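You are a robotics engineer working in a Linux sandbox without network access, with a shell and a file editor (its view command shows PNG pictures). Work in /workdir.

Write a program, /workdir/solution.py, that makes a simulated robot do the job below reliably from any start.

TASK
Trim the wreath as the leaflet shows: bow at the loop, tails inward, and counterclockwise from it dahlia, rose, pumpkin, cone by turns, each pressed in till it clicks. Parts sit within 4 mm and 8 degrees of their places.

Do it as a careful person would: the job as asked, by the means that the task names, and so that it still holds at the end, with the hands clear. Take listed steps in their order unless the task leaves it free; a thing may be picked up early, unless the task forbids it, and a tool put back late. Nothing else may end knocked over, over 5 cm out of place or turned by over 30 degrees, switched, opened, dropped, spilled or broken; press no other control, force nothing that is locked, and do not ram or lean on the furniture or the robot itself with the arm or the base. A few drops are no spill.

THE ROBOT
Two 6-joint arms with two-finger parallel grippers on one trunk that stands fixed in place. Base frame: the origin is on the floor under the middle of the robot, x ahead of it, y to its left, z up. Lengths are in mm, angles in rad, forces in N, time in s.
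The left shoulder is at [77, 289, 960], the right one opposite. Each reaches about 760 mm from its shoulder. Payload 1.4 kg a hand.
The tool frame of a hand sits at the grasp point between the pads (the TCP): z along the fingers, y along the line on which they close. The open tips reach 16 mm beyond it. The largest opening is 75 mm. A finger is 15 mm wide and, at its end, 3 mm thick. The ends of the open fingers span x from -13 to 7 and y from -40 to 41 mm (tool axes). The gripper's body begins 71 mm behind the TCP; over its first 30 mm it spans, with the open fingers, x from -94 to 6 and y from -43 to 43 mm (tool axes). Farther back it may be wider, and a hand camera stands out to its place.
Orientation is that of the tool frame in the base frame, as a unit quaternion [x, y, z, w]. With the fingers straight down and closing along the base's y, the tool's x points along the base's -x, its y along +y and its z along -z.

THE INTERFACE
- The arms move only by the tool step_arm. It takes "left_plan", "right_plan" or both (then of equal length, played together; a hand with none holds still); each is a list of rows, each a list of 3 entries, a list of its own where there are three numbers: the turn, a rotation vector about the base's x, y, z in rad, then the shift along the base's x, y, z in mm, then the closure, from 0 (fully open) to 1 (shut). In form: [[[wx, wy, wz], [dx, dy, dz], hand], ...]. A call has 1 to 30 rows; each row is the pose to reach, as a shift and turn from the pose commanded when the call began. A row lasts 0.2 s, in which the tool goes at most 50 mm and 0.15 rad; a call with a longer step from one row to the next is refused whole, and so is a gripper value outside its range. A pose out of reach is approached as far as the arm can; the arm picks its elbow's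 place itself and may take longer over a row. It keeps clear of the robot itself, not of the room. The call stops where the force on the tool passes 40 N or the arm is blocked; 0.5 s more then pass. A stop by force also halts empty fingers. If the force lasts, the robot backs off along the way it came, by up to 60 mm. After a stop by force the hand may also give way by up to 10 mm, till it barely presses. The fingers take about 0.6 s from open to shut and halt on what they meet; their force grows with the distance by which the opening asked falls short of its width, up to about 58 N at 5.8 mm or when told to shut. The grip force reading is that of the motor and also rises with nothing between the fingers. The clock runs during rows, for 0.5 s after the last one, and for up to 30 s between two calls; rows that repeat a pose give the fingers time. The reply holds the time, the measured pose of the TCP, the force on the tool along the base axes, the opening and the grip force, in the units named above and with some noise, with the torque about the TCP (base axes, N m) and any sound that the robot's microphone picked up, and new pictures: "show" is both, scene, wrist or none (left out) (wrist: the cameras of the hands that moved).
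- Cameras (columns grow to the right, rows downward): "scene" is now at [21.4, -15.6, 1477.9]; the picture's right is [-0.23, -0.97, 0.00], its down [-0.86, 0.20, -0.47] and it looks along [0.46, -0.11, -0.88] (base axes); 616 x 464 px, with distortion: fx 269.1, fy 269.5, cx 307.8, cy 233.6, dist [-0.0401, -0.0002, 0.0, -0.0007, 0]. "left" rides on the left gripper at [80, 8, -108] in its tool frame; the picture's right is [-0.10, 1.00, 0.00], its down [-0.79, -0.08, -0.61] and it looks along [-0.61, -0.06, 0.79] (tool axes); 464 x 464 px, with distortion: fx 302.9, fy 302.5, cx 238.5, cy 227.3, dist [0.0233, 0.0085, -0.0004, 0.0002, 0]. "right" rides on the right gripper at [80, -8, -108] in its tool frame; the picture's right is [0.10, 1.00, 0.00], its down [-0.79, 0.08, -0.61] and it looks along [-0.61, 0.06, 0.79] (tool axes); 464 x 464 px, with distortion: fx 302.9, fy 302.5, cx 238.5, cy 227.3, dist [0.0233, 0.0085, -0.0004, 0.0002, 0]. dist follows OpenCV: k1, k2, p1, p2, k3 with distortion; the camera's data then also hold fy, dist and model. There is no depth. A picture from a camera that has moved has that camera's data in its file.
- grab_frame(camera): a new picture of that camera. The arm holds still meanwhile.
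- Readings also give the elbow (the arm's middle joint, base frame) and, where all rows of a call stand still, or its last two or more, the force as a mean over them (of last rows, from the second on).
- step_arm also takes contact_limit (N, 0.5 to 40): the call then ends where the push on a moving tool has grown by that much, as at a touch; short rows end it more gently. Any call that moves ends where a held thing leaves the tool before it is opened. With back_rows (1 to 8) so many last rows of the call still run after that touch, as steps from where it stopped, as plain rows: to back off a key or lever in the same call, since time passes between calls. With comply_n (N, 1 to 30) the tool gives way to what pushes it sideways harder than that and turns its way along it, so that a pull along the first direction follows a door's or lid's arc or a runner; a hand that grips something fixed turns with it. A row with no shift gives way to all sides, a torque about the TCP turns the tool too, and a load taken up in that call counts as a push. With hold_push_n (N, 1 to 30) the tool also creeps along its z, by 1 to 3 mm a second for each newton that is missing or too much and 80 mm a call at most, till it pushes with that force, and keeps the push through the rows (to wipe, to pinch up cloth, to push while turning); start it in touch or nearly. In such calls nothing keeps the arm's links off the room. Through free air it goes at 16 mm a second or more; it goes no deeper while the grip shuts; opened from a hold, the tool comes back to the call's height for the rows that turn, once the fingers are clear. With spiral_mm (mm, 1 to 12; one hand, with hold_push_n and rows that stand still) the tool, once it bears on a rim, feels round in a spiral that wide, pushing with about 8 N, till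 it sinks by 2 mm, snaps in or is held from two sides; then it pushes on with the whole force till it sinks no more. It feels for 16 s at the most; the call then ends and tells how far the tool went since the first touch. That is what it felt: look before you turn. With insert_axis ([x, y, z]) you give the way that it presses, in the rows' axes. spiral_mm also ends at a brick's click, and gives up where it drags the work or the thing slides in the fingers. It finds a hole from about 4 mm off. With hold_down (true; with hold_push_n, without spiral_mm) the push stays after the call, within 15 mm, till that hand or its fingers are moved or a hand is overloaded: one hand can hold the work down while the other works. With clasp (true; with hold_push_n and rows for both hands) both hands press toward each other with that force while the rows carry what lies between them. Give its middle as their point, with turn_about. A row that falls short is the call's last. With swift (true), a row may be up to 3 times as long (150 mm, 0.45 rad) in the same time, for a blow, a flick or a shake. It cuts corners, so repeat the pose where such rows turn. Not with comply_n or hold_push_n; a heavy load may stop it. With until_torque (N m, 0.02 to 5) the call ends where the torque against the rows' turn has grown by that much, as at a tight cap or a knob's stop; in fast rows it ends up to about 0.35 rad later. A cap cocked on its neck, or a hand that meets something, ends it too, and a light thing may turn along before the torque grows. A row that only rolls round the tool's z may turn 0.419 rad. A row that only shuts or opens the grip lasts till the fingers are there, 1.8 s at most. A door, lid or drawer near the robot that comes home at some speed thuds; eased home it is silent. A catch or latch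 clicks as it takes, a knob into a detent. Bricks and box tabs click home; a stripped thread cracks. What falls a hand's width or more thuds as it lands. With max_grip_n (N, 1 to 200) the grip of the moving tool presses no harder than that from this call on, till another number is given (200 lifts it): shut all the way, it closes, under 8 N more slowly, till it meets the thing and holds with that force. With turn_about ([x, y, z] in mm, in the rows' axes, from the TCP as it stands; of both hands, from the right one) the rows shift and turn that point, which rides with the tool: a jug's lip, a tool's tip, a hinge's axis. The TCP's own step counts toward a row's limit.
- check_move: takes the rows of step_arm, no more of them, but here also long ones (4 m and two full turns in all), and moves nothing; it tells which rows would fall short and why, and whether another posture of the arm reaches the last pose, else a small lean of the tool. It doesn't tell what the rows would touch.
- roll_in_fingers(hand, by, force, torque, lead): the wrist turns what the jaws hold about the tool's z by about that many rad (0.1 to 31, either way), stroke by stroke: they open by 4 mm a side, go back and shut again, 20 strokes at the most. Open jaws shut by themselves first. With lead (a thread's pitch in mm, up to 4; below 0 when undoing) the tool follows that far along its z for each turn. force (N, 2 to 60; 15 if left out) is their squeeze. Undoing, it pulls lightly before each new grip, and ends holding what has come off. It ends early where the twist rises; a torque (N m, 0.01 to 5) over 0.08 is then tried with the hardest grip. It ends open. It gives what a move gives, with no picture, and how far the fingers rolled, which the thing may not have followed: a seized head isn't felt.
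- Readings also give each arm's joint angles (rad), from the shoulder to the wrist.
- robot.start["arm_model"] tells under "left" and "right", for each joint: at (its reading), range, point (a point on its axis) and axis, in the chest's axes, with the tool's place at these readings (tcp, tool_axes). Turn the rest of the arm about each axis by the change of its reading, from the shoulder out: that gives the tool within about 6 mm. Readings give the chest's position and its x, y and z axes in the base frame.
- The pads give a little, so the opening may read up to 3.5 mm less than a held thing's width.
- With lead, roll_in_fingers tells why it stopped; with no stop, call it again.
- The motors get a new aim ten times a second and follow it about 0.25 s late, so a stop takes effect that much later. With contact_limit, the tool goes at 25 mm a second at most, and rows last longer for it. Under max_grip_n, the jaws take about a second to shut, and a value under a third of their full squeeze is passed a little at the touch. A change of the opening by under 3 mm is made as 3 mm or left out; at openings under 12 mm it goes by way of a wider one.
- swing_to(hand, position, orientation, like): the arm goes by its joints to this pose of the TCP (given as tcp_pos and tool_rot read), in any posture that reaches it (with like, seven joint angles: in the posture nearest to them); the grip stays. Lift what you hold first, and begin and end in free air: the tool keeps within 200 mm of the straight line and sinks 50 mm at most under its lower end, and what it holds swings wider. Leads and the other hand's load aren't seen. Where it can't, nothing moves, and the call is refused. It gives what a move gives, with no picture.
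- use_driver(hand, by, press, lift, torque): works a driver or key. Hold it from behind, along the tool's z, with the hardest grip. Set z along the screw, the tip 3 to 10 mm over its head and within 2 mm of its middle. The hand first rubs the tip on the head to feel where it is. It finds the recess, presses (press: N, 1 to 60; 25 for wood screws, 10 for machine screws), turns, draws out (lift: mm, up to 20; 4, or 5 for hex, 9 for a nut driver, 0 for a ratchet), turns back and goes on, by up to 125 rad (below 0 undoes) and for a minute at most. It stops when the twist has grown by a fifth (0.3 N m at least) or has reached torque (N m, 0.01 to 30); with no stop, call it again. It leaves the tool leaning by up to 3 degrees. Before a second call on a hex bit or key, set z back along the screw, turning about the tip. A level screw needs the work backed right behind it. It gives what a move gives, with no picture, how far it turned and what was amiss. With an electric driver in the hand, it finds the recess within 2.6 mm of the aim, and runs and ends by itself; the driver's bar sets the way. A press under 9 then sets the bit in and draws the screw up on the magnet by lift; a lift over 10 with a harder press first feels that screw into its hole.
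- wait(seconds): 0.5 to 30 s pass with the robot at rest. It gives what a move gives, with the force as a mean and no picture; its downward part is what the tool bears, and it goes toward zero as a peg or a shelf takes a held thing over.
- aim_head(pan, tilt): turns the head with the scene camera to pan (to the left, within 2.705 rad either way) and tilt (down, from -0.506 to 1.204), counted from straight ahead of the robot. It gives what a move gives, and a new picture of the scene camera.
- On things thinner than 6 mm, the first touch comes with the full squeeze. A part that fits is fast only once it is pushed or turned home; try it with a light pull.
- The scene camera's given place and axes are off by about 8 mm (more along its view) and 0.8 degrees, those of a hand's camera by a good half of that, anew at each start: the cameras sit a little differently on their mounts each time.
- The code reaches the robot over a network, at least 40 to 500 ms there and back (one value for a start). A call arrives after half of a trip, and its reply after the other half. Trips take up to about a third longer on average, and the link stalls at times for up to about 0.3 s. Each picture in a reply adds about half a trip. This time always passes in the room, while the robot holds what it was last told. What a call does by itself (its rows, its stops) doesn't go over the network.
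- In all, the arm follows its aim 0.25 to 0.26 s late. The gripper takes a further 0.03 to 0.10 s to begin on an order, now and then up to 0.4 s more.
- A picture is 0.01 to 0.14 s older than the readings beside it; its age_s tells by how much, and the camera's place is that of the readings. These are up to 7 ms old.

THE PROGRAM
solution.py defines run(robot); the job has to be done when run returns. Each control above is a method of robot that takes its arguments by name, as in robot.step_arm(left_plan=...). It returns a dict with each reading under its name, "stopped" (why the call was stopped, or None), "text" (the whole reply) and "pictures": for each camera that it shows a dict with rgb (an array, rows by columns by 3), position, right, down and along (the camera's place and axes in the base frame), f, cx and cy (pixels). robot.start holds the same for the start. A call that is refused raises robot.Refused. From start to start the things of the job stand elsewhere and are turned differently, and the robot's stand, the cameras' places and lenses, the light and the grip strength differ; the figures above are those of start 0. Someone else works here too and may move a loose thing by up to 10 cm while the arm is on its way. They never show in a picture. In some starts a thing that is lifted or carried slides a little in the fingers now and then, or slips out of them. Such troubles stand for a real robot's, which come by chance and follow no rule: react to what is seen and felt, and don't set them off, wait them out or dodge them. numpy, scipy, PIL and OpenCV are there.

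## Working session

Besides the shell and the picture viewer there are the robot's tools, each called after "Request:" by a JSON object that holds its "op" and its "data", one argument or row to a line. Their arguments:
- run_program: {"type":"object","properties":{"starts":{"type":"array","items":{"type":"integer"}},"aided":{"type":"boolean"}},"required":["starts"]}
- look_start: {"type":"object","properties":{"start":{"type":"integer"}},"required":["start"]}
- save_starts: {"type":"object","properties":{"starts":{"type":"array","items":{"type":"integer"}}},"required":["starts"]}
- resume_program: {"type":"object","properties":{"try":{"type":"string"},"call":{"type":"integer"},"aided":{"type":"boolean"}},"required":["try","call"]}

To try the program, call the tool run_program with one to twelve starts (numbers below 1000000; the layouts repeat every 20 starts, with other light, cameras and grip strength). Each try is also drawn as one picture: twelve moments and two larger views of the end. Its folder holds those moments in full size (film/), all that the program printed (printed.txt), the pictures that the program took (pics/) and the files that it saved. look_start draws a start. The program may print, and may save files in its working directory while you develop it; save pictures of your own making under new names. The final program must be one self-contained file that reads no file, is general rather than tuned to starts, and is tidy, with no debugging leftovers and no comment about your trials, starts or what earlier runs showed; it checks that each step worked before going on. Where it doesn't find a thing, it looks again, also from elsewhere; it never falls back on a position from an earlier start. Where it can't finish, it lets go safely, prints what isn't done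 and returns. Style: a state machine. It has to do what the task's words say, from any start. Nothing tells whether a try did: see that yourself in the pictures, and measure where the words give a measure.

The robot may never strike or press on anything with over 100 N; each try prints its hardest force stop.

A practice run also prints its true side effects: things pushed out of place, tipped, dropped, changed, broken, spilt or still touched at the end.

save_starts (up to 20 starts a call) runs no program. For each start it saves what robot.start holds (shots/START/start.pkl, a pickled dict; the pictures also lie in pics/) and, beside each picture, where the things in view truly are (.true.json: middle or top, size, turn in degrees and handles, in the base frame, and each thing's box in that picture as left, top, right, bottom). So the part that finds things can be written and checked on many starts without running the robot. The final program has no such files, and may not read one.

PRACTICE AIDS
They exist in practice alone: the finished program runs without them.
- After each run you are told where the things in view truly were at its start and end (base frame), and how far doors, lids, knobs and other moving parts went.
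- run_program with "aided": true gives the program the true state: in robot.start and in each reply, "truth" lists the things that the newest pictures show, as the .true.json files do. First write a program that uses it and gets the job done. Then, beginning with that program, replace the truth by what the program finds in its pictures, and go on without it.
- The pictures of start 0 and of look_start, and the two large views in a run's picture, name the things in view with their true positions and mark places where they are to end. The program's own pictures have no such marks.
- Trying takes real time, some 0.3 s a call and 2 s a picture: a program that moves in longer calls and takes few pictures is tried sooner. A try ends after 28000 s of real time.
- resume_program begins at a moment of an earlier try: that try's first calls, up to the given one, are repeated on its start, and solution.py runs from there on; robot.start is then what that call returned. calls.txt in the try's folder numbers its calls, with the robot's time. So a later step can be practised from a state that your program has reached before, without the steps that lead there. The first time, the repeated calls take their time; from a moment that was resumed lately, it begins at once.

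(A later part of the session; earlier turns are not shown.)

View /workdir/tmp/m.png

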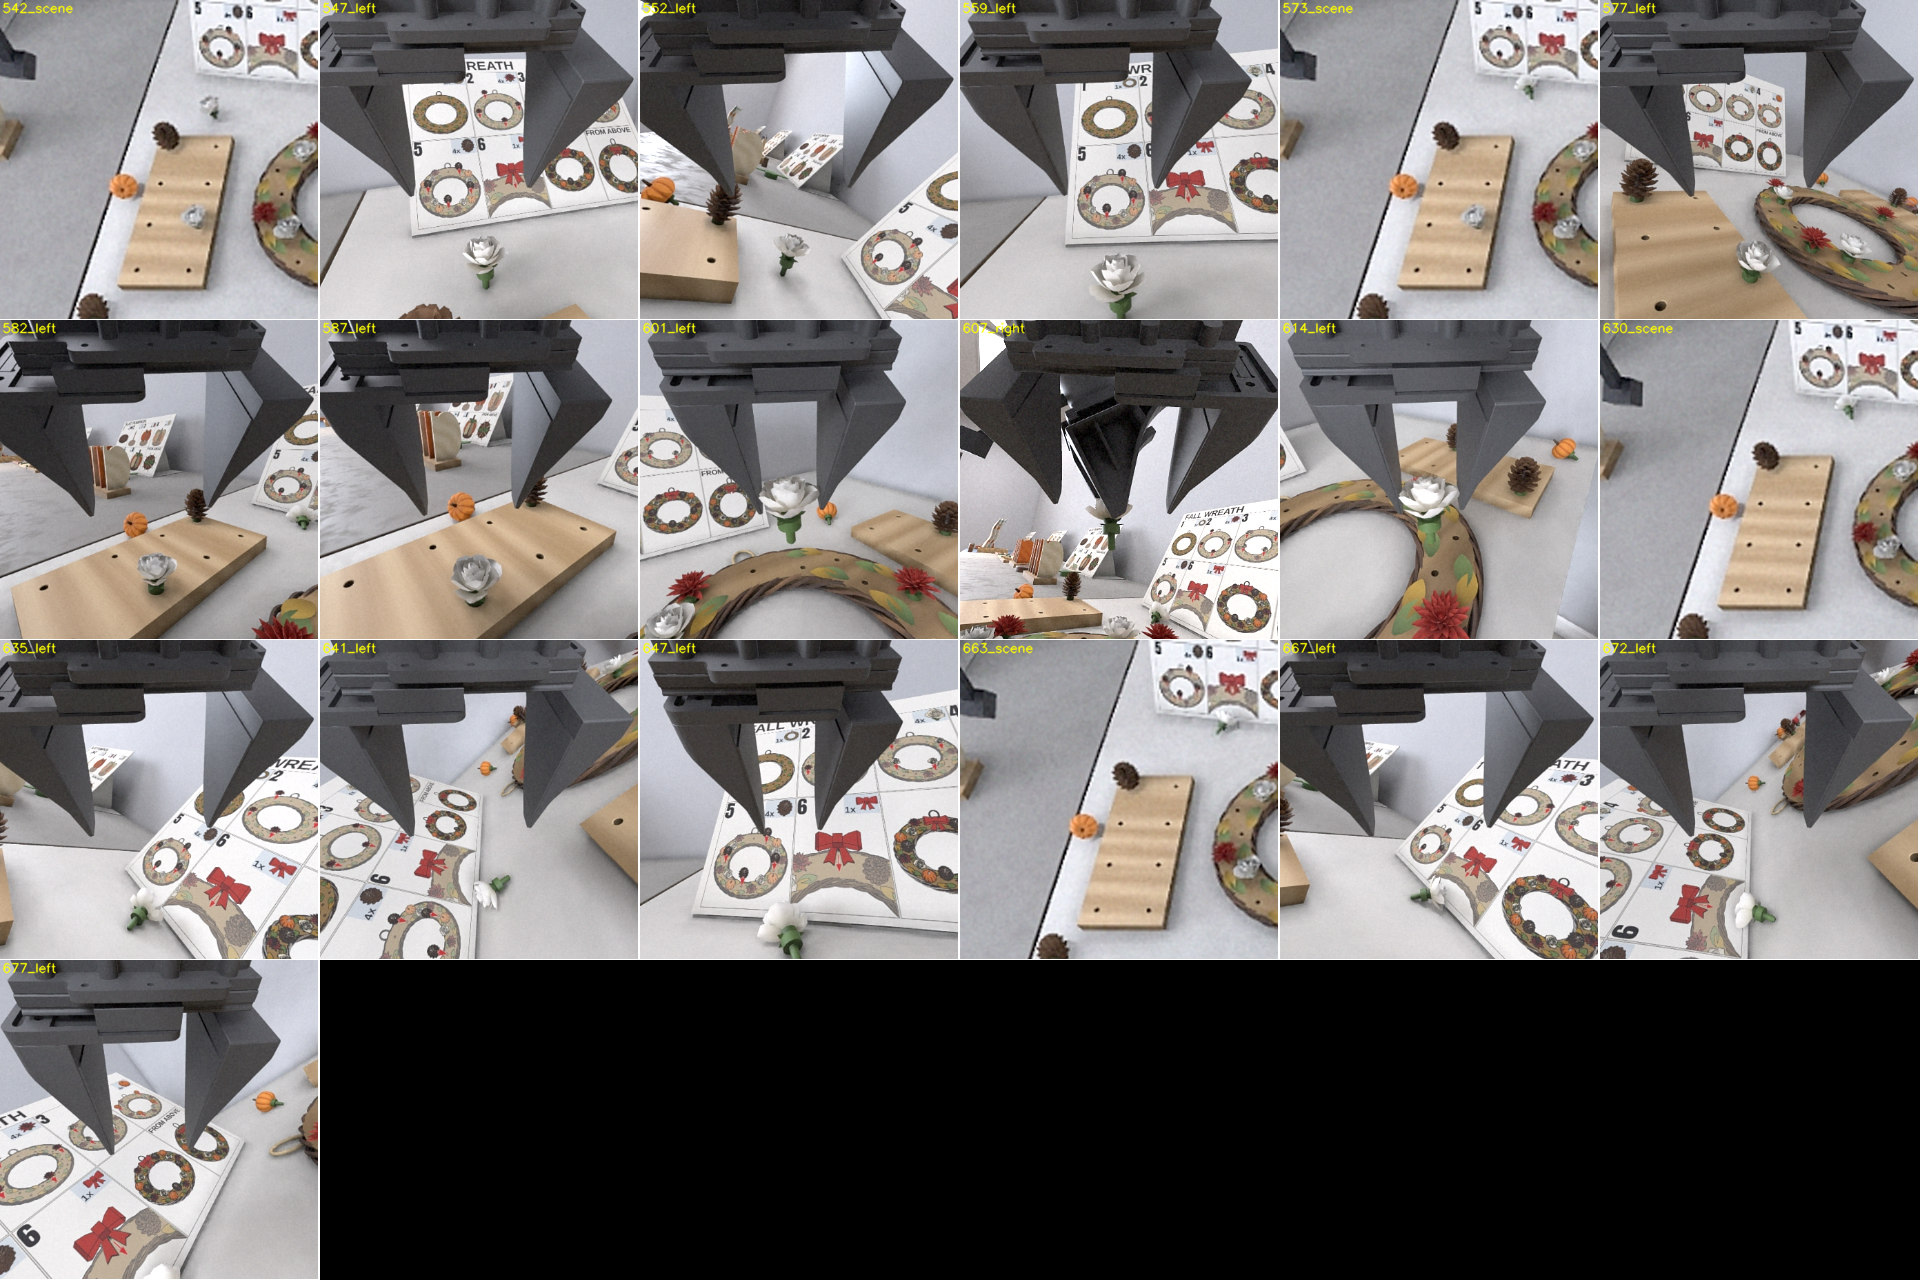

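```bash
cd /workdir && cmp solution.py tmp/final_028.py && echo same && wc -l solution.py && ls src && sed -n 1,60p solution.py
```

```text
same
2488 solution.py
a_head.py
b_kin.py
c_cam.py
d_body.py
e_boards.py
f_room.py
g_parts.py
h_space.py
i_pilot.py
j_sight.py
k_eyes.py
k_spot.py
l_plans.py
m_insert.py
z_job.py
"""Trims the fall wreath in the leaflet's order: dahlias, roses, pumpkins, cones and last the bow.

The head's camera finds the ring and the loose parts, and the ring's holes serve to calibrate arms and cameras.
Each part is then examined from close by, picked up, measured in the fingers, passed to the other hand if that
gives a better grip, felt into its hole and pressed till it clicks. The states are the methods of Job, at the end.

Lengths are in mm and angles in rad unless a name or a call of rad() says otherwise.
"""
import functools
import itertools
import re
from dataclasses import dataclass

import cv2
import numpy as np
from numpy.lib.stride_tricks import sliding_window_view
from scipy import ndimage
from scipy.linalg import block_diag
from scipy.spatial import ConvexHull
from scipy.spatial.transform import Rotation

rad = np.radians
UP = np.array([0.0, 0.0, 1.0])
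TABLE_Z = 740.0
BOARD_Z = 758.0
HANDS = {"left": 1, "right": -1}
OTHER = {"left": "right", "right": "left"}


# ---------------------------------------------------------------- geometry

def norm(v):
    return np.linalg.norm(v, axis=-1)


def unit(v):
    v = np.asarray(v, float)
    return v / np.maximum(norm(v), 1e-9)[..., None]


def angle_between(a, b):
    return np.arccos(np.clip((unit(a) * unit(b)).sum(-1), -1, 1))


def turn(vector):
    return Rotation.from_rotvec(vector).as_matrix()


def turn_vector(matrix):
    return Rotation.from_matrix(matrix).as_rotvec()


def axis_turn(axis, angle):
    """Rotation matrices about the x (0), y (1) or z (2) axis, one for each angle."""
    angle = np.asarray(angle, float)
    i, j = (axis + 1) % 3, (axis + 2) % 3
    out = np.zeros(angle.shape + (3, 3))
    out[..., axis, axis] = 1
    out[..., i, i] = out[..., j, j] = np.cos(angle)
    out[..., j, i] = np.sin(angle)
```

```bash
cd /workdir && cat src/l_plans.py
```

```text
# ---------------------------------------------------------------- choosing grips, seats and passes

ROUNDABOUT = rad(np.arange(0, 360, 10))
PASS_COST = 1.0
PASS_Z = 905.0
STEM_WIDTH, STEM_RISK = 15.0, 1.5
CAMERA = np.array([80.0, 0.0, -108.0])
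FINGER_END = np.array([5.0, 0.0, 16.0])


@dataclass
class Grips:
    """Ways to grip a kind of part: the tool's poses in the part's frame and the widths that the fingers read.

    Grips of a family differ only by a turn about the stem of a round part. Only the firm ones can press it in.
    """
    tools: Pose
    widths: np.ndarray
    families: np.ndarray
    firm: np.ndarray
    costs: np.ndarray

    def held(self, kind, index):
        return Part(kind, self.tools[index].inverse())


@functools.cache
def grips_of(kind):
    if kind.round:
        holds = [(kind.waist * UP, ROUNDABOUT, kind.width, max(5.0, 38.0 - kind.waist), True, 0.0),
                 (13.5 * UP, ROUNDABOUT, STEM_WIDTH, 11.0, False, 0.3)]
    else:
        holds = [(kind.waist * UP, rad([90, 270]), kind.width, 9.0, True, 0.0),
                 (13.5 * UP, ROUNDABOUT[::3], STEM_WIDTH, 11.0, False, 0.3),
                 ([-41.0, 0.0, 23.7], rad([0, 180]), 53.0, 9.0, True, 0.3),
                 ([0.0, 35.0, 32.0], rad([90, 270]), 37.0, 8.0, False, 0.3),
                 ([0.0, -35.0, 32.0], rad([90, 270]), 37.0, 8.0, False, 0.3)]
    columns = []
    for number, (point, yaws, width, depth, firm, cost) in enumerate(holds):
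        yaw, lean = grid_of(yaws, np.arange(-180, 180, 5))
        rot = leaning(yaw, rad(lean))
        tools = Pose(point - depth * rot[..., 2], rot)
        centres, radii = hand_spheres(width + 8)
        clear = (kind.distance(tools.place(centres)) - radii).min(1) > 0
        sightline = 3 * UP + unit(tools.place(CAMERA) - 3 * UP)[:, None] * np.arange(18.0, 70.0, 3.0)[:, None]
        blind = kind.round and firm and kind.distance(sightline).min(1) < kind.head[0].rough
        family = 1000 * number + lean + (0 if kind.round else 10000 * yaw)
        columns.append([np.broadcast_to(column, clear.shape + np.shape(column)[1:])[clear]
                        for column in (tools.pos, rot, width, family, firm, cost + 0.4 * blind)])
    pos, rot, widths, families, firm, costs = map(np.concatenate, zip(*columns))
    return Grips(Pose(pos, rot), widths, np.unique(families, return_inverse=True)[1], firm, costs)


def way_up(tools, loaded=False):
    """The way in which a hand rises: a little back if it leans far, and along its fingers' faces if it is empty."""
    closing, along = tools.rot[..., 1], tools.rot[..., 2]
    direction = UP - 0.35 * soft(angle_between(along, -UP) - rad(46), rad(15))[..., None] * along
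    return unit(direction if loaded else direction - (direction * closing).sum(-1, keepdims=True) * closing)


def lifted(tools, opening, load=None):
    """These poses, raised till the hand is in the free air."""
    centres, radii = hand_spheres(opening, load)
    rise = np.maximum(CLUTTER_Z + 14 - (tools.place(centres)[..., 2] - radii).min(-1), 0)
    direction = way_up(tools, load is not None)
    return tools.shifted(direction * (rise / direction[..., 2])[..., None])


def backed(tools, distance):
    return tools.shifted(-distance * tools.rot[..., 2])


def tightness(gap):
    return np.exp(-np.maximum(gap, -30) / 3.0)


@dataclass
class Grasp:
    """A planned pose of a hand, how far it opens there and how it then holds the part."""
    hand: str
    tool: Pose
    opening: float
    width: float
    held: Part
    cost: float


class Planner:
    """Rates poses of the hands among the things on the table; a lower cost is better."""

    def __init__(self, pilot):
        self.pilot, self.body, self.room = pilot, pilot.body, pilot.room
        self.filled = set()
        self.loose = []

    def placed(self):
        return [seated(self.room.ring, hole) for hole in sorted(self.filled)]

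    def free_holes(self, kind):
        return [hole for hole, due in enumerate(HOLE_KINDS) if due is kind and hole not in self.filled]

    def is_mistaken(self, part):
        """Whether a part that was found is really one of those that are in, or the ring's dark rim."""
        buried = Ring.outline(part.middle[:2] - self.room.ring.where[:2]) < 5 and part.middle[2] < BOARD_Z + 5
        return buried or any(norm((part.middle - other.middle)[:2]) < 22 for other in self.placed())

    def hole_of(self, part):
        """The hole in which a loose part stands as it should, or None."""
        for hole in self.free_holes(part.kind):
            seat = seated(self.room.ring, hole)
            askew = angle_between(part.axis, UP) if part.kind.round else part.pose.gap(seat.pose)[1]
            if norm(part.middle - seat.middle) < 9 and askew < rad(10 if part.kind.round else 6):
                return hole
        return None

    def sockets(self):
        free = np.delete(self.room.ring.holes(), sorted(self.filled), 0)
        return np.vstack([free] + [rack.holes() for rack in self.room.racks])

    def pose_costs(self, hand, tools, openings, rise=100.0):
        """For a hand that comes down to these poses and rises from them."""
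        costs, openings = np.full(len(tools.pos), np.inf), np.broadcast_to(openings, len(tools.pos))
        good = np.flatnonzero((tools.rot[:, 2, 2] < -0.4) & (np.abs(tools.rot[:, 2, 1]) < 0.55))
        good = good[joint_room(self.body.models[hand].joints(tools[good])) > 0]
        for some in np.array_split(good, 1 + len(good) // (8 * BATCH)):
            kept, values = self._reached_costs(hand, tools[some], openings[some], rise)
            costs[some[kept]] = values
        return costs

    def _reached_costs(self, hand, tools, openings, rise):
        """The indices of the poses that are clear of all fixed things, and their costs."""
        model, good, costs = self.body.models[hand], np.arange(len(openings)), np.zeros(len(openings))
        for height in (rise, rise / 3, 0.0):
            poses = tools[good].shifted(height * way_up(tools[good]))
            q = model.joints(poses)
            centres, radii = arm_spheres(hand, q, poses, openings[good])
            fixed = room_distance(self.room, centres)
            if not height:
                fixed = np.minimum(fixed, table_distance(self.room, centres))
            fixed = np.minimum((fixed - radii).min(1), 0.6 * (own_gap(hand, q, openings[good]) - 3))
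            costs[good] = np.maximum(costs[good], tightness(fixed) + stretch(q))
            good, centres = (values[(fixed > -1) & (joint_room(q) > 0)] for values in (good, centres))
        swept = centres[:, None] + way_up(tools[good])[:, None, None] * np.array([0.0, 12.0, 26.0])[:, None, None]
        placed, loose = ((parts_distance(parts, swept) - radii).min((1, 2)) for parts in (self.placed(), self.loose))
        return good, costs[good] + tightness(placed) + tightness(0.6 * loose + 2)

    def seat_costs(self, hand, hole, tools, widths):
        """For setting a part into a hole; a lean of about 30 degrees shows the peg and presses well."""
        holes = self.room.ring.holes()[:, :2]
        nearness = norm(holes - arm_base(OTHER[hand])[:2]) - norm(holes - arm_base(hand)[:2])
        better_left = min(0.002 * (nearness[self.free_holes(HOLE_KINDS[hole])].max() - nearness[hole]), 0.5)
        lean = np.arctan2(-tools.rot[:, 2, 0], -tools.rot[:, 2, 2])
        cramped = np.minimum(tightness(self.finger_room(tools, widths) - 1), 0.5)
        awkward = (lean - rad(28)) ** 2 + 1.5 * soft(-lean - rad(12), rad(20))
        return self.pose_costs(hand, tools.shifted(5 * UP), widths + 8, 92.0) + better_left + awkward + cramped

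    @staticmethod
    def finger_room(tools, widths):
        """How far the fingertips stay above the ring."""
        x, y, z = np.moveaxis(tools.rot[..., 2, :], -1, 0)
        return tools.pos[..., 2] - 6 * np.abs(x) - (widths / 2 + 2.5) * np.abs(y) + 16 * z - BOARD_Z

    def grip_costs(self, hand, kind):
        """For each grip, the cost of setting a part that this hand holds so into the best of its holes."""
        grips = grips_of(kind)
        best = np.full(grips.families.max() + 1, np.inf)
        for hole in self.free_holes(kind):
            tools = seated(self.room.ring, hole).pose @ grips.tools[grips.firm]
            costs = self.seat_costs(hand, hole, tools, grips.widths[grips.firm])
            np.minimum.at(best, grips.families[grips.firm], costs)
        return best[grips.families] + grips.costs

    def best_seat(self, hand, held):
        """The cost, the hole and the part's axes there for what a hand holds."""
        options = []
        for hole in self.free_holes(held.kind):
            seat = seated(self.room.ring, hole).pose
            yaws = rad(np.arange(0, 360, 4) if held.kind.round else np.linspace(-3, 3, 5))
            rots = seat.rot @ axis_turn(2, yaws)
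            tools = Pose(seat.pos, rots) @ held.pose.inverse()
            askew = 0 if held.kind.round else 200 * yaws ** 2
            costs = self.seat_costs(hand, hole, tools, self.body.width(hand)) + askew
            options.append((costs.min(), hole, rots[costs.argmin()]))
        return min(options, key=lambda option: option[0])

    def best_press(self, crown, opening):
        """The hand and its pose for pressing with the fingertips on the top of a part."""
        swing, lean = grid_of(rad(np.arange(-180, 180, 15)), rad(np.arange(0, 61, 5)))
        tools = Pose(crown - apply(leaning(swing, lean), FINGER_END), leaning(swing, lean))
        costs = {hand: self.pose_costs(hand, tools, opening, 60.0) + (lean / rad(45)) ** 2 for hand in HANDS}
        hand = min(HANDS, key=lambda hand: costs[hand].min())
        return hand, tools[costs[hand].argmin()]

    def best_grasp(self, hand, part, shunned=()):
        """How a hand best takes a part from the table; a lying one may be met askew."""
        kind, grips = part.kind, grips_of(part.kind)
        upright = kind.round and angle_between(part.axis, UP) < rad(20)
        if kind.round and not upright:
            part = Part(kind, Pose(part.pose.pos, frame(part.axis, np.cross(UP, part.axis))))
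        passed = PASS_COST + min(self.grip_costs(OTHER[hand], kind).min(), PASS_COST + 0.5)
        onward = np.minimum(self.grip_costs(hand, kind), passed + grips.costs)
        if upright:
            skews, rolls, shorts = [0], [0], [0.0, 3.5, 7.0]
        elif kind.round:
            skews, rolls, shorts = range(-90, 91, 15), [0], [0.0, 3.5, 8.0]
        else:
            skews, rolls, shorts = range(-15, 16, 15), range(-45, 46, 15), [0.0]
        downward = (part.pose @ grips.tools).rot[:, 2, 2] < -0.1
        index, skew, roll, margin, short = grid_of(np.flatnonzero(downward & (grips.firm | (not upright))),
                                                   rad(skews), rad(rolls), [11.0, 20.0], shorts)
        least = onward[index] + (skew ** 2 + roll ** 2) / rad(35) ** 2 + short / 12 + (short / 8) ** 4
        by_stem = grips.widths[index] == STEM_WIDTH
        least, short = least + by_stem * (STEM_RISK + short / 4), short - 2.5 * by_stem
        best = Grasp(hand, part.pose, FULL_OPENING, kind.width, part, np.inf)
        for some in np.array_split(np.argsort(least), 1 + len(least) // (30 * BATCH)):
            if least[some[0]] >= best.cost:
                break
            tools, widths = part.pose @ grips.tools[index[some]], grips.widths[index[some]]
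            rot = axis_turn(2, skew[some]) @ tools.rot @ axis_turn(0, roll[some])
            tools = backed(Pose(backed(tools, -6.0).pos, rot), (6.0 + short - 14 * np.abs(np.sin(roll)))[some, None])
            openings = np.minimum(widths + margin[some], FULL_OPENING)
            costs = least[some] + self.pose_costs(hand, tools, openings)
            good = np.flatnonzero(costs < best.cost)
            centres, radii = hand_spheres(openings[good])
            costs[good] += tightness((part.distance(tools[good].place(centres)) - radii).min(1))
            for tool in shunned:
                costs[good] += np.exp(-(tools.gap(tool)[1] / 0.3) ** 2)[good] * (tools.gap(tool)[0] < 20)[good]
            i = costs.argmin()
            if costs[i] < best.cost:
                best = Grasp(hand, tools[i], openings[i], widths[i], part.on(tools[i].inverse()), costs[i])
        return best

    def best_pass(self, giver, held):
        """The best pass of a part to the other hand, for that hand to set it in or to pass it back; or None."""
        taker, grips, width = OTHER[giver], grips_of(held.kind), self.body.width(giver)
        options = list(itertools.islice(self.passes(giver, held, width, self.grip_costs(taker, held.kind)), 1))
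        back, facing = self.grip_costs(giver, held.kind), grips.tools.rot[:, :, 2]
        alike = facing @ (-UP if held.kind.round else facing[back.argmin()])
        for option in itertools.islice(self.passes(giver, held, width, grips.costs + np.maximum(alike + 0.3, 0)), 6):
            if any(other[1].cost < PASS_COST + back.min() + 0.9 for other in options):
                break
            grasp = option[1]
            second = next(self.passes(taker, grasp.held, grasp.width, back), None)
            grasp.cost += PASS_COST + (second[1].cost if second else 3.0)
            options.append(option)
        return min(options, key=lambda option: option[1].cost, default=None)

    def passes(self, giver, held, width, costs):
        """Passes above the ring into different grips of these costs, the best first: the giver's pose and the grasp."""
        taker, grips = OTHER[giver], grips_of(held.kind)
        index = np.flatnonzero(costs < 4)[::2 if held.kind.round else 1]
        tools, gaps = held.pose @ grips.tools, np.full(len(costs), np.inf)
        for mine, my_back, theirs, their_back in ((0, 0, 14, 0), (12, 0, 0, 0), (0, 0, 14, 12), (12, 12, 0, 0),
                                                  (0, 0, 14, 30), (12, 30, 0, 0)):
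            centres, radii = hand_spheres(grips.widths[index] + theirs)
            centres = (backed(tools[index], their_back).place(centres) + my_back * UP).astype(np.float32)
            giving = map(np.float32, hand_spheres(width + mine))
            gaps[index] = np.minimum(gaps[index], sphere_gaps(centres, radii, *giving))
            index = index[gaps[index] > 3.5]
        costs = costs + tightness(gaps - 3)
        middle = lift(self.room.ring.where[:2], PASS_Z)
        swing, lean, roll, nearer = grid_of(rad(np.arange(-50, 51, 25)), rad(np.arange(10, 111, 20)),
                                            rad(np.arange(-120, 121, 24)), [0.0, 60.0])
        givers = Pose(middle - np.outer(nearer, [1.0, 0.0, -0.4]), leaning(outward(giver, middle) + swing, lean, roll))
        givers = givers[joint_room(self.body.models[giver].joints(backed(givers, 55))) > 0.05]
        q = self.body.models[giver].joints(givers)
        good = (joint_room(q) > 0.05) & (self.pilot.air(giver, q, mind_other=False) > 5)
        which, index = grid_of(np.flatnonzero(good), index[np.argsort(costs[index])[:120]])
        takers = givers[which] @ tools[index]
        taken, before = (self.body.models[taker].joints(backed(takers, distance)) for distance in (0, 55))
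        costs = costs[index] + stretch(q[which]) + np.maximum(stretch(taken), stretch(before))
        costs[np.minimum(joint_room(taken), joint_room(before)) < 0] = np.inf
        for attempt in range(600 if len(costs) else 0):
            i = costs.argmin()
            if np.isfinite(costs[i]) and all(self._arms_clear(giver, q[which[i]], each[i]) for each in (taken, before)):
                width, then_held = grips.widths[index[i]], grips.held(held.kind, index[i])
                yield givers[which[i]], Grasp(taker, takers[i], width + 14, width, then_held, costs[i])
                costs[tools.gap(tools[index[i]])[1][index] < 0.4] = np.inf
            costs[i] = np.inf

    def _arms_clear(self, giver, q, taken):
        """Whether the taker is in the free air and each arm's links are clear of the other arm."""
        taker = OTHER[giver]
        return (self.pilot.air(taker, taken, mind_other=False) > 5
                and sphere_gaps(*link_spheres(giver, q), *self.pilot.spheres(taker, taken)) > 8
                and sphere_gaps(*link_spheres(taker, taken), *self.pilot.spheres(giver, q)) > 8)
```

```bash
cd /workdir && cat src/m_insert.py && cat dev/bench.py
```

```text
# ---------------------------------------------------------------- putting a peg into its hole

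MOST_LAG = 230.0


class Touch:
    """Brings a point of a tool down on a place and pushes there.

    The joints are soft: a push is made by aiming them beyond their place, and has to be taken back the same way.
    """

    def __init__(self, body, hand, point, rot, place):
        self.body, self.hand, self.point, self.rot, self.place = body, hand, point, rot, place
        self.aim = None

    def offset(self):
        return self.body.tool(self.hand).place(self.point) - self.place

    def joints(self, xy, height):
        return self.body.models[self.hand].joints(Pose(self.place + lift(xy, height) - self.rot @ self.point, self.rot))

    def go(self, *path, pace=0.25):
        """Takes back any push and moves on through these joint angles."""
        path = path if self.aim is None else (self.body.q(self.hand), *path)
        start, self.aim = self.aim, None
        if self.body.follow(self.hand, path, pace=pace, rest=1, start=start):
            raise Setback(f"the {self.hand} hand was stopped at the ring")

    def push(self, force, sink):
        """Aims so much lower and pushes down lightly."""
        q, (*xy, height) = self.body.q(self.hand), self.offset()
        lower = q + self.joints(xy, height - sink) - self.joints(xy, height)
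        aim = lower + force * joint_strain(self.hand, q, self.point, 0.0)
        self.body.follow(self.hand, [lower, aim], pace=0.12 + force / 100, rest=1, start=self.aim)
        self.aim = self.body.aim

    def stroke(self, force, slants):
        """A hard push with the least of these slants that the arm can give; tells why it was stopped, or None.

        It eases off within the same call, as a call that ends far from its aim counts as a blocked arm.
        """
        q = self.body.q(self.hand)
        start = q if self.aim is None else self.aim
        forces, slants = grid_of(force * np.linspace(1, 0.5, 11), slants)
        aims = q + np.array([f * joint_strain(self.hand, q, self.point, slant) for f, slant in zip(forces, slants)])
        lags, swings = forward(self.hand, q)[0].gap(forward(self.hand, aims)[0])
        clear = own_gap(self.hand, aims, self.body.width(self.hand)) > 1
        best = np.r_[((lags < MOST_LAG) & (swings < 1.2) & (joint_room(aims) > -0.05) & clear)[:-1], True].argmax()
        shares = np.r_[np.arange(1, 13) / 12, 1, 1, np.arange(9, -1, -1) / 10]
        stopped = self.body.step(self.hand, start, start + np.outer(shares, aims[best] - start))
        note("PRESS", forces[best], "slant", slants[best], "lag", lags[best], self.offset(), self.body.force(self.hand))  #dev
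        self.aim = self.body.aim
        return stopped

    def press(self, forces, slants, height):
        """Pushes harder and harder, then goes to a height; tells whether something clicked."""
        clicks, start = self.body.clicks, self.offset()
        for force in forces:
            if self.stroke(force, slants) or self.body.clicks > clicks or norm((self.offset() - start)[:2]) > 8:
                break
        self.go(self.joints(start[:2], height), pace=0.5)
        return self.body.clicks > clicks


class Insertion(Touch):
    """Feels for a hole with the peg of a held part, keeping a map of where the hole may still be."""
    STEP = 0.25
    CAPTURE = 1.1

    def __init__(self, body, hand, held, rot, hole, deepest):
        super().__init__(body, hand, held.pose.pos, rot, hole)
        self.deepest = deepest
        self.touches = []
        self.places = square_grid(8.0, self.STEP)
        self.chances = sum(np.exp(-(norm(self.places) / width) ** 2 / 2) / width ** 3 for width in (1.3, 3.0))

    @property
    def surface(self):
        return np.median(self.touches) if self.touches else 0.0

    def depth(self):
        return self.surface - self.offset()[2]

    def hover(self, xy):
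        height = self.surface + (2.5 if self.touches else 3.5)
        rise = [self.joints(self.offset()[:2], self.surface + 8)] if self.depth() > -6 else []
        self.go(*rise, self.joints(xy, self.surface + 8), self.joints(xy, height))
        for attempt in range(3):
            if norm(self.offset()[:2] - xy) > 0.7 or self.offset()[2] > height + 2:
                self.go(self.joints(xy, height))

    def peck(self):
        """Sets the peg down where the hole most likely is and sinks it; tells whether it went in."""
        likely = blur(self.chances, 0.9 / self.STEP)
        onward = unit((self.place - arm_base(self.hand))[:2])
        self.hover(self.places[np.unravel_index(likely.argmax(), likely.shape)] - 0.5 * onward)
        before = self.offset()
        self.push(3.0, sink=4.0 - self.depth())
        for force in (4.5, 6.0):
            if self.depth() < 6 and (self.depth() > 2.5 or self.body.force(self.hand)[2] < 2.3):
                note("  partly", self.offset(), self.body.force(self.hand))  #dev
                self.push(force, sink=2.0)
        after = self.offset()
        note("PECK", before, after, "surface", self.surface, self.body.force(self.hand))  #dev
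        if self.depth() > 5:
            self.go(self.joints(after[:2], -self.deepest - 1))
            note("  lowered", self.offset(), "of", self.deepest)  #dev
            if self.depth() > min(7.0, self.deepest - 3):
                return True
        self.touches.append(after[2])
        slide = after[:2] - before[:2]
        along = np.clip((self.places - before[:2]) @ slide / (slide @ slide + 1e-6), 0, 1)
        passed = norm(self.places - before[:2] - along[..., None] * slide)
        self.chances *= 1 - 0.85 * np.exp(-(passed / self.CAPTURE) ** 2 / 1.4)
        return False

    def withdraw(self):
        self.go(*(self.joints(self.offset()[:2], height) for height in (10.0, 25.0)))
"bench.py KIND[,KIND] RUN...: plans the whole handling offline, with noise"
import sys;sys.path.insert(0,'/workdir/dev')
from S import *
import re
rng=np.random.default_rng(int(os.environ.get('SEED',0)))
def chain(job,part):
    pl,body=job.planner,job.body;t0=time.time()
    for h in HANDS: job.pilot.loads[h]=None;body.reading[h+'_width']=75.
    hand=min(HANDS,key=lambda h:norm(part.middle-arm_base(h)));g=pl.best_grasp(hand,part)
    if g.cost>1.5: g=min(g,pl.best_grasp(OTHER[hand],part),key=lambda e:e.cost)
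    out='G%s%.1f w%.0f'%(g.hand[0],g.cost,g.width);n=0
    if not np.isfinite(g.cost): return out+' FAIL',9
    while True:
        hand=g.hand;held=g.held.nudged(rng.normal(size=6)*[.025,.025,.025,1,.5,1]);job.pilot.loads={hand:held,OTHER[hand]:None};body.reading[hand+'_width']=g.width;body.reading[OTHER[hand]+'_width']=75.
        cost=pl.best_seat(hand,held)[0]+(0 if g.width>0.7*held.kind.width else np.inf)
        if cost>1.5 and n<5:
            ho=pl.best_pass(hand,held)
            if ho is not None and ho[1].cost+PASS_COST<cost: g=ho[1];n+=1;out+=' P%.1f w%.0f'%(g.cost,g.width);continue
        return out+' seat %.1f'%cost+(' LAY' if cost>=6 else '')+' (%.0fs)'%(time.time()-t0),n+5*(cost>=6)
def rest(kind,xy,tilt,az):
    rot=axis_turn(2,az)@axis_turn(1,rad(tilt));z=TABLE_Z-(kind.corners@rot[2]).min()+.3
    return Part(kind,Pose(lift(xy-kind.waist*rot[:2,2],z),rot))
for run in sys.argv[2:]:
    T=open('/workdir/runs/%s/dev.txt'%run).read();job=state_of(run)
    if run[:3]=='016': upgrade16(job)
    for kind in [k for k in KINDS if k.name in sys.argv[1]]:
        job.planner.loose=[];job.planner.filled={h for h,k in enumerate(HOLE_KINDS) if KINDS.index(k)<KINDS.index(kind)}
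        if kind is BOW: parts=[state_of(run,int(re.findall(r'== pick #(\d+)',T)[0])).part]
        else:
            parts=[]
            for t in true_things(read_log(run,[])):
                if kind.name in t['name'] and t['tilt']>20:
                    for k in range(30):
                        p=rest(kind,np.array(t['centre'][:2],float),t['tilt'],rng.uniform(0,7));c=p.pose.place(kind.corners)
                        if min(room_distance(job.room,c).min(),table_distance(job.room,c).min())>-1.5: parts.append(p);break
        for p in parts:
            out,n=chain(job,p);print(run,kind.name,p.middle[:2].round(),'t%.0f'%np.degrees(angle_between(p.axis,UP)),out,'<<<' if n>2 else '',flush=True)
            if kind.round: job.planner.filled.add(job.planner.free_holes(kind)[rng.integers(len(job.planner.free_holes(kind)))]) if len(job.planner.free_holes(kind))>1 else 0
print('mb',resource.getrusage(0).ru_maxrss>>10)
```

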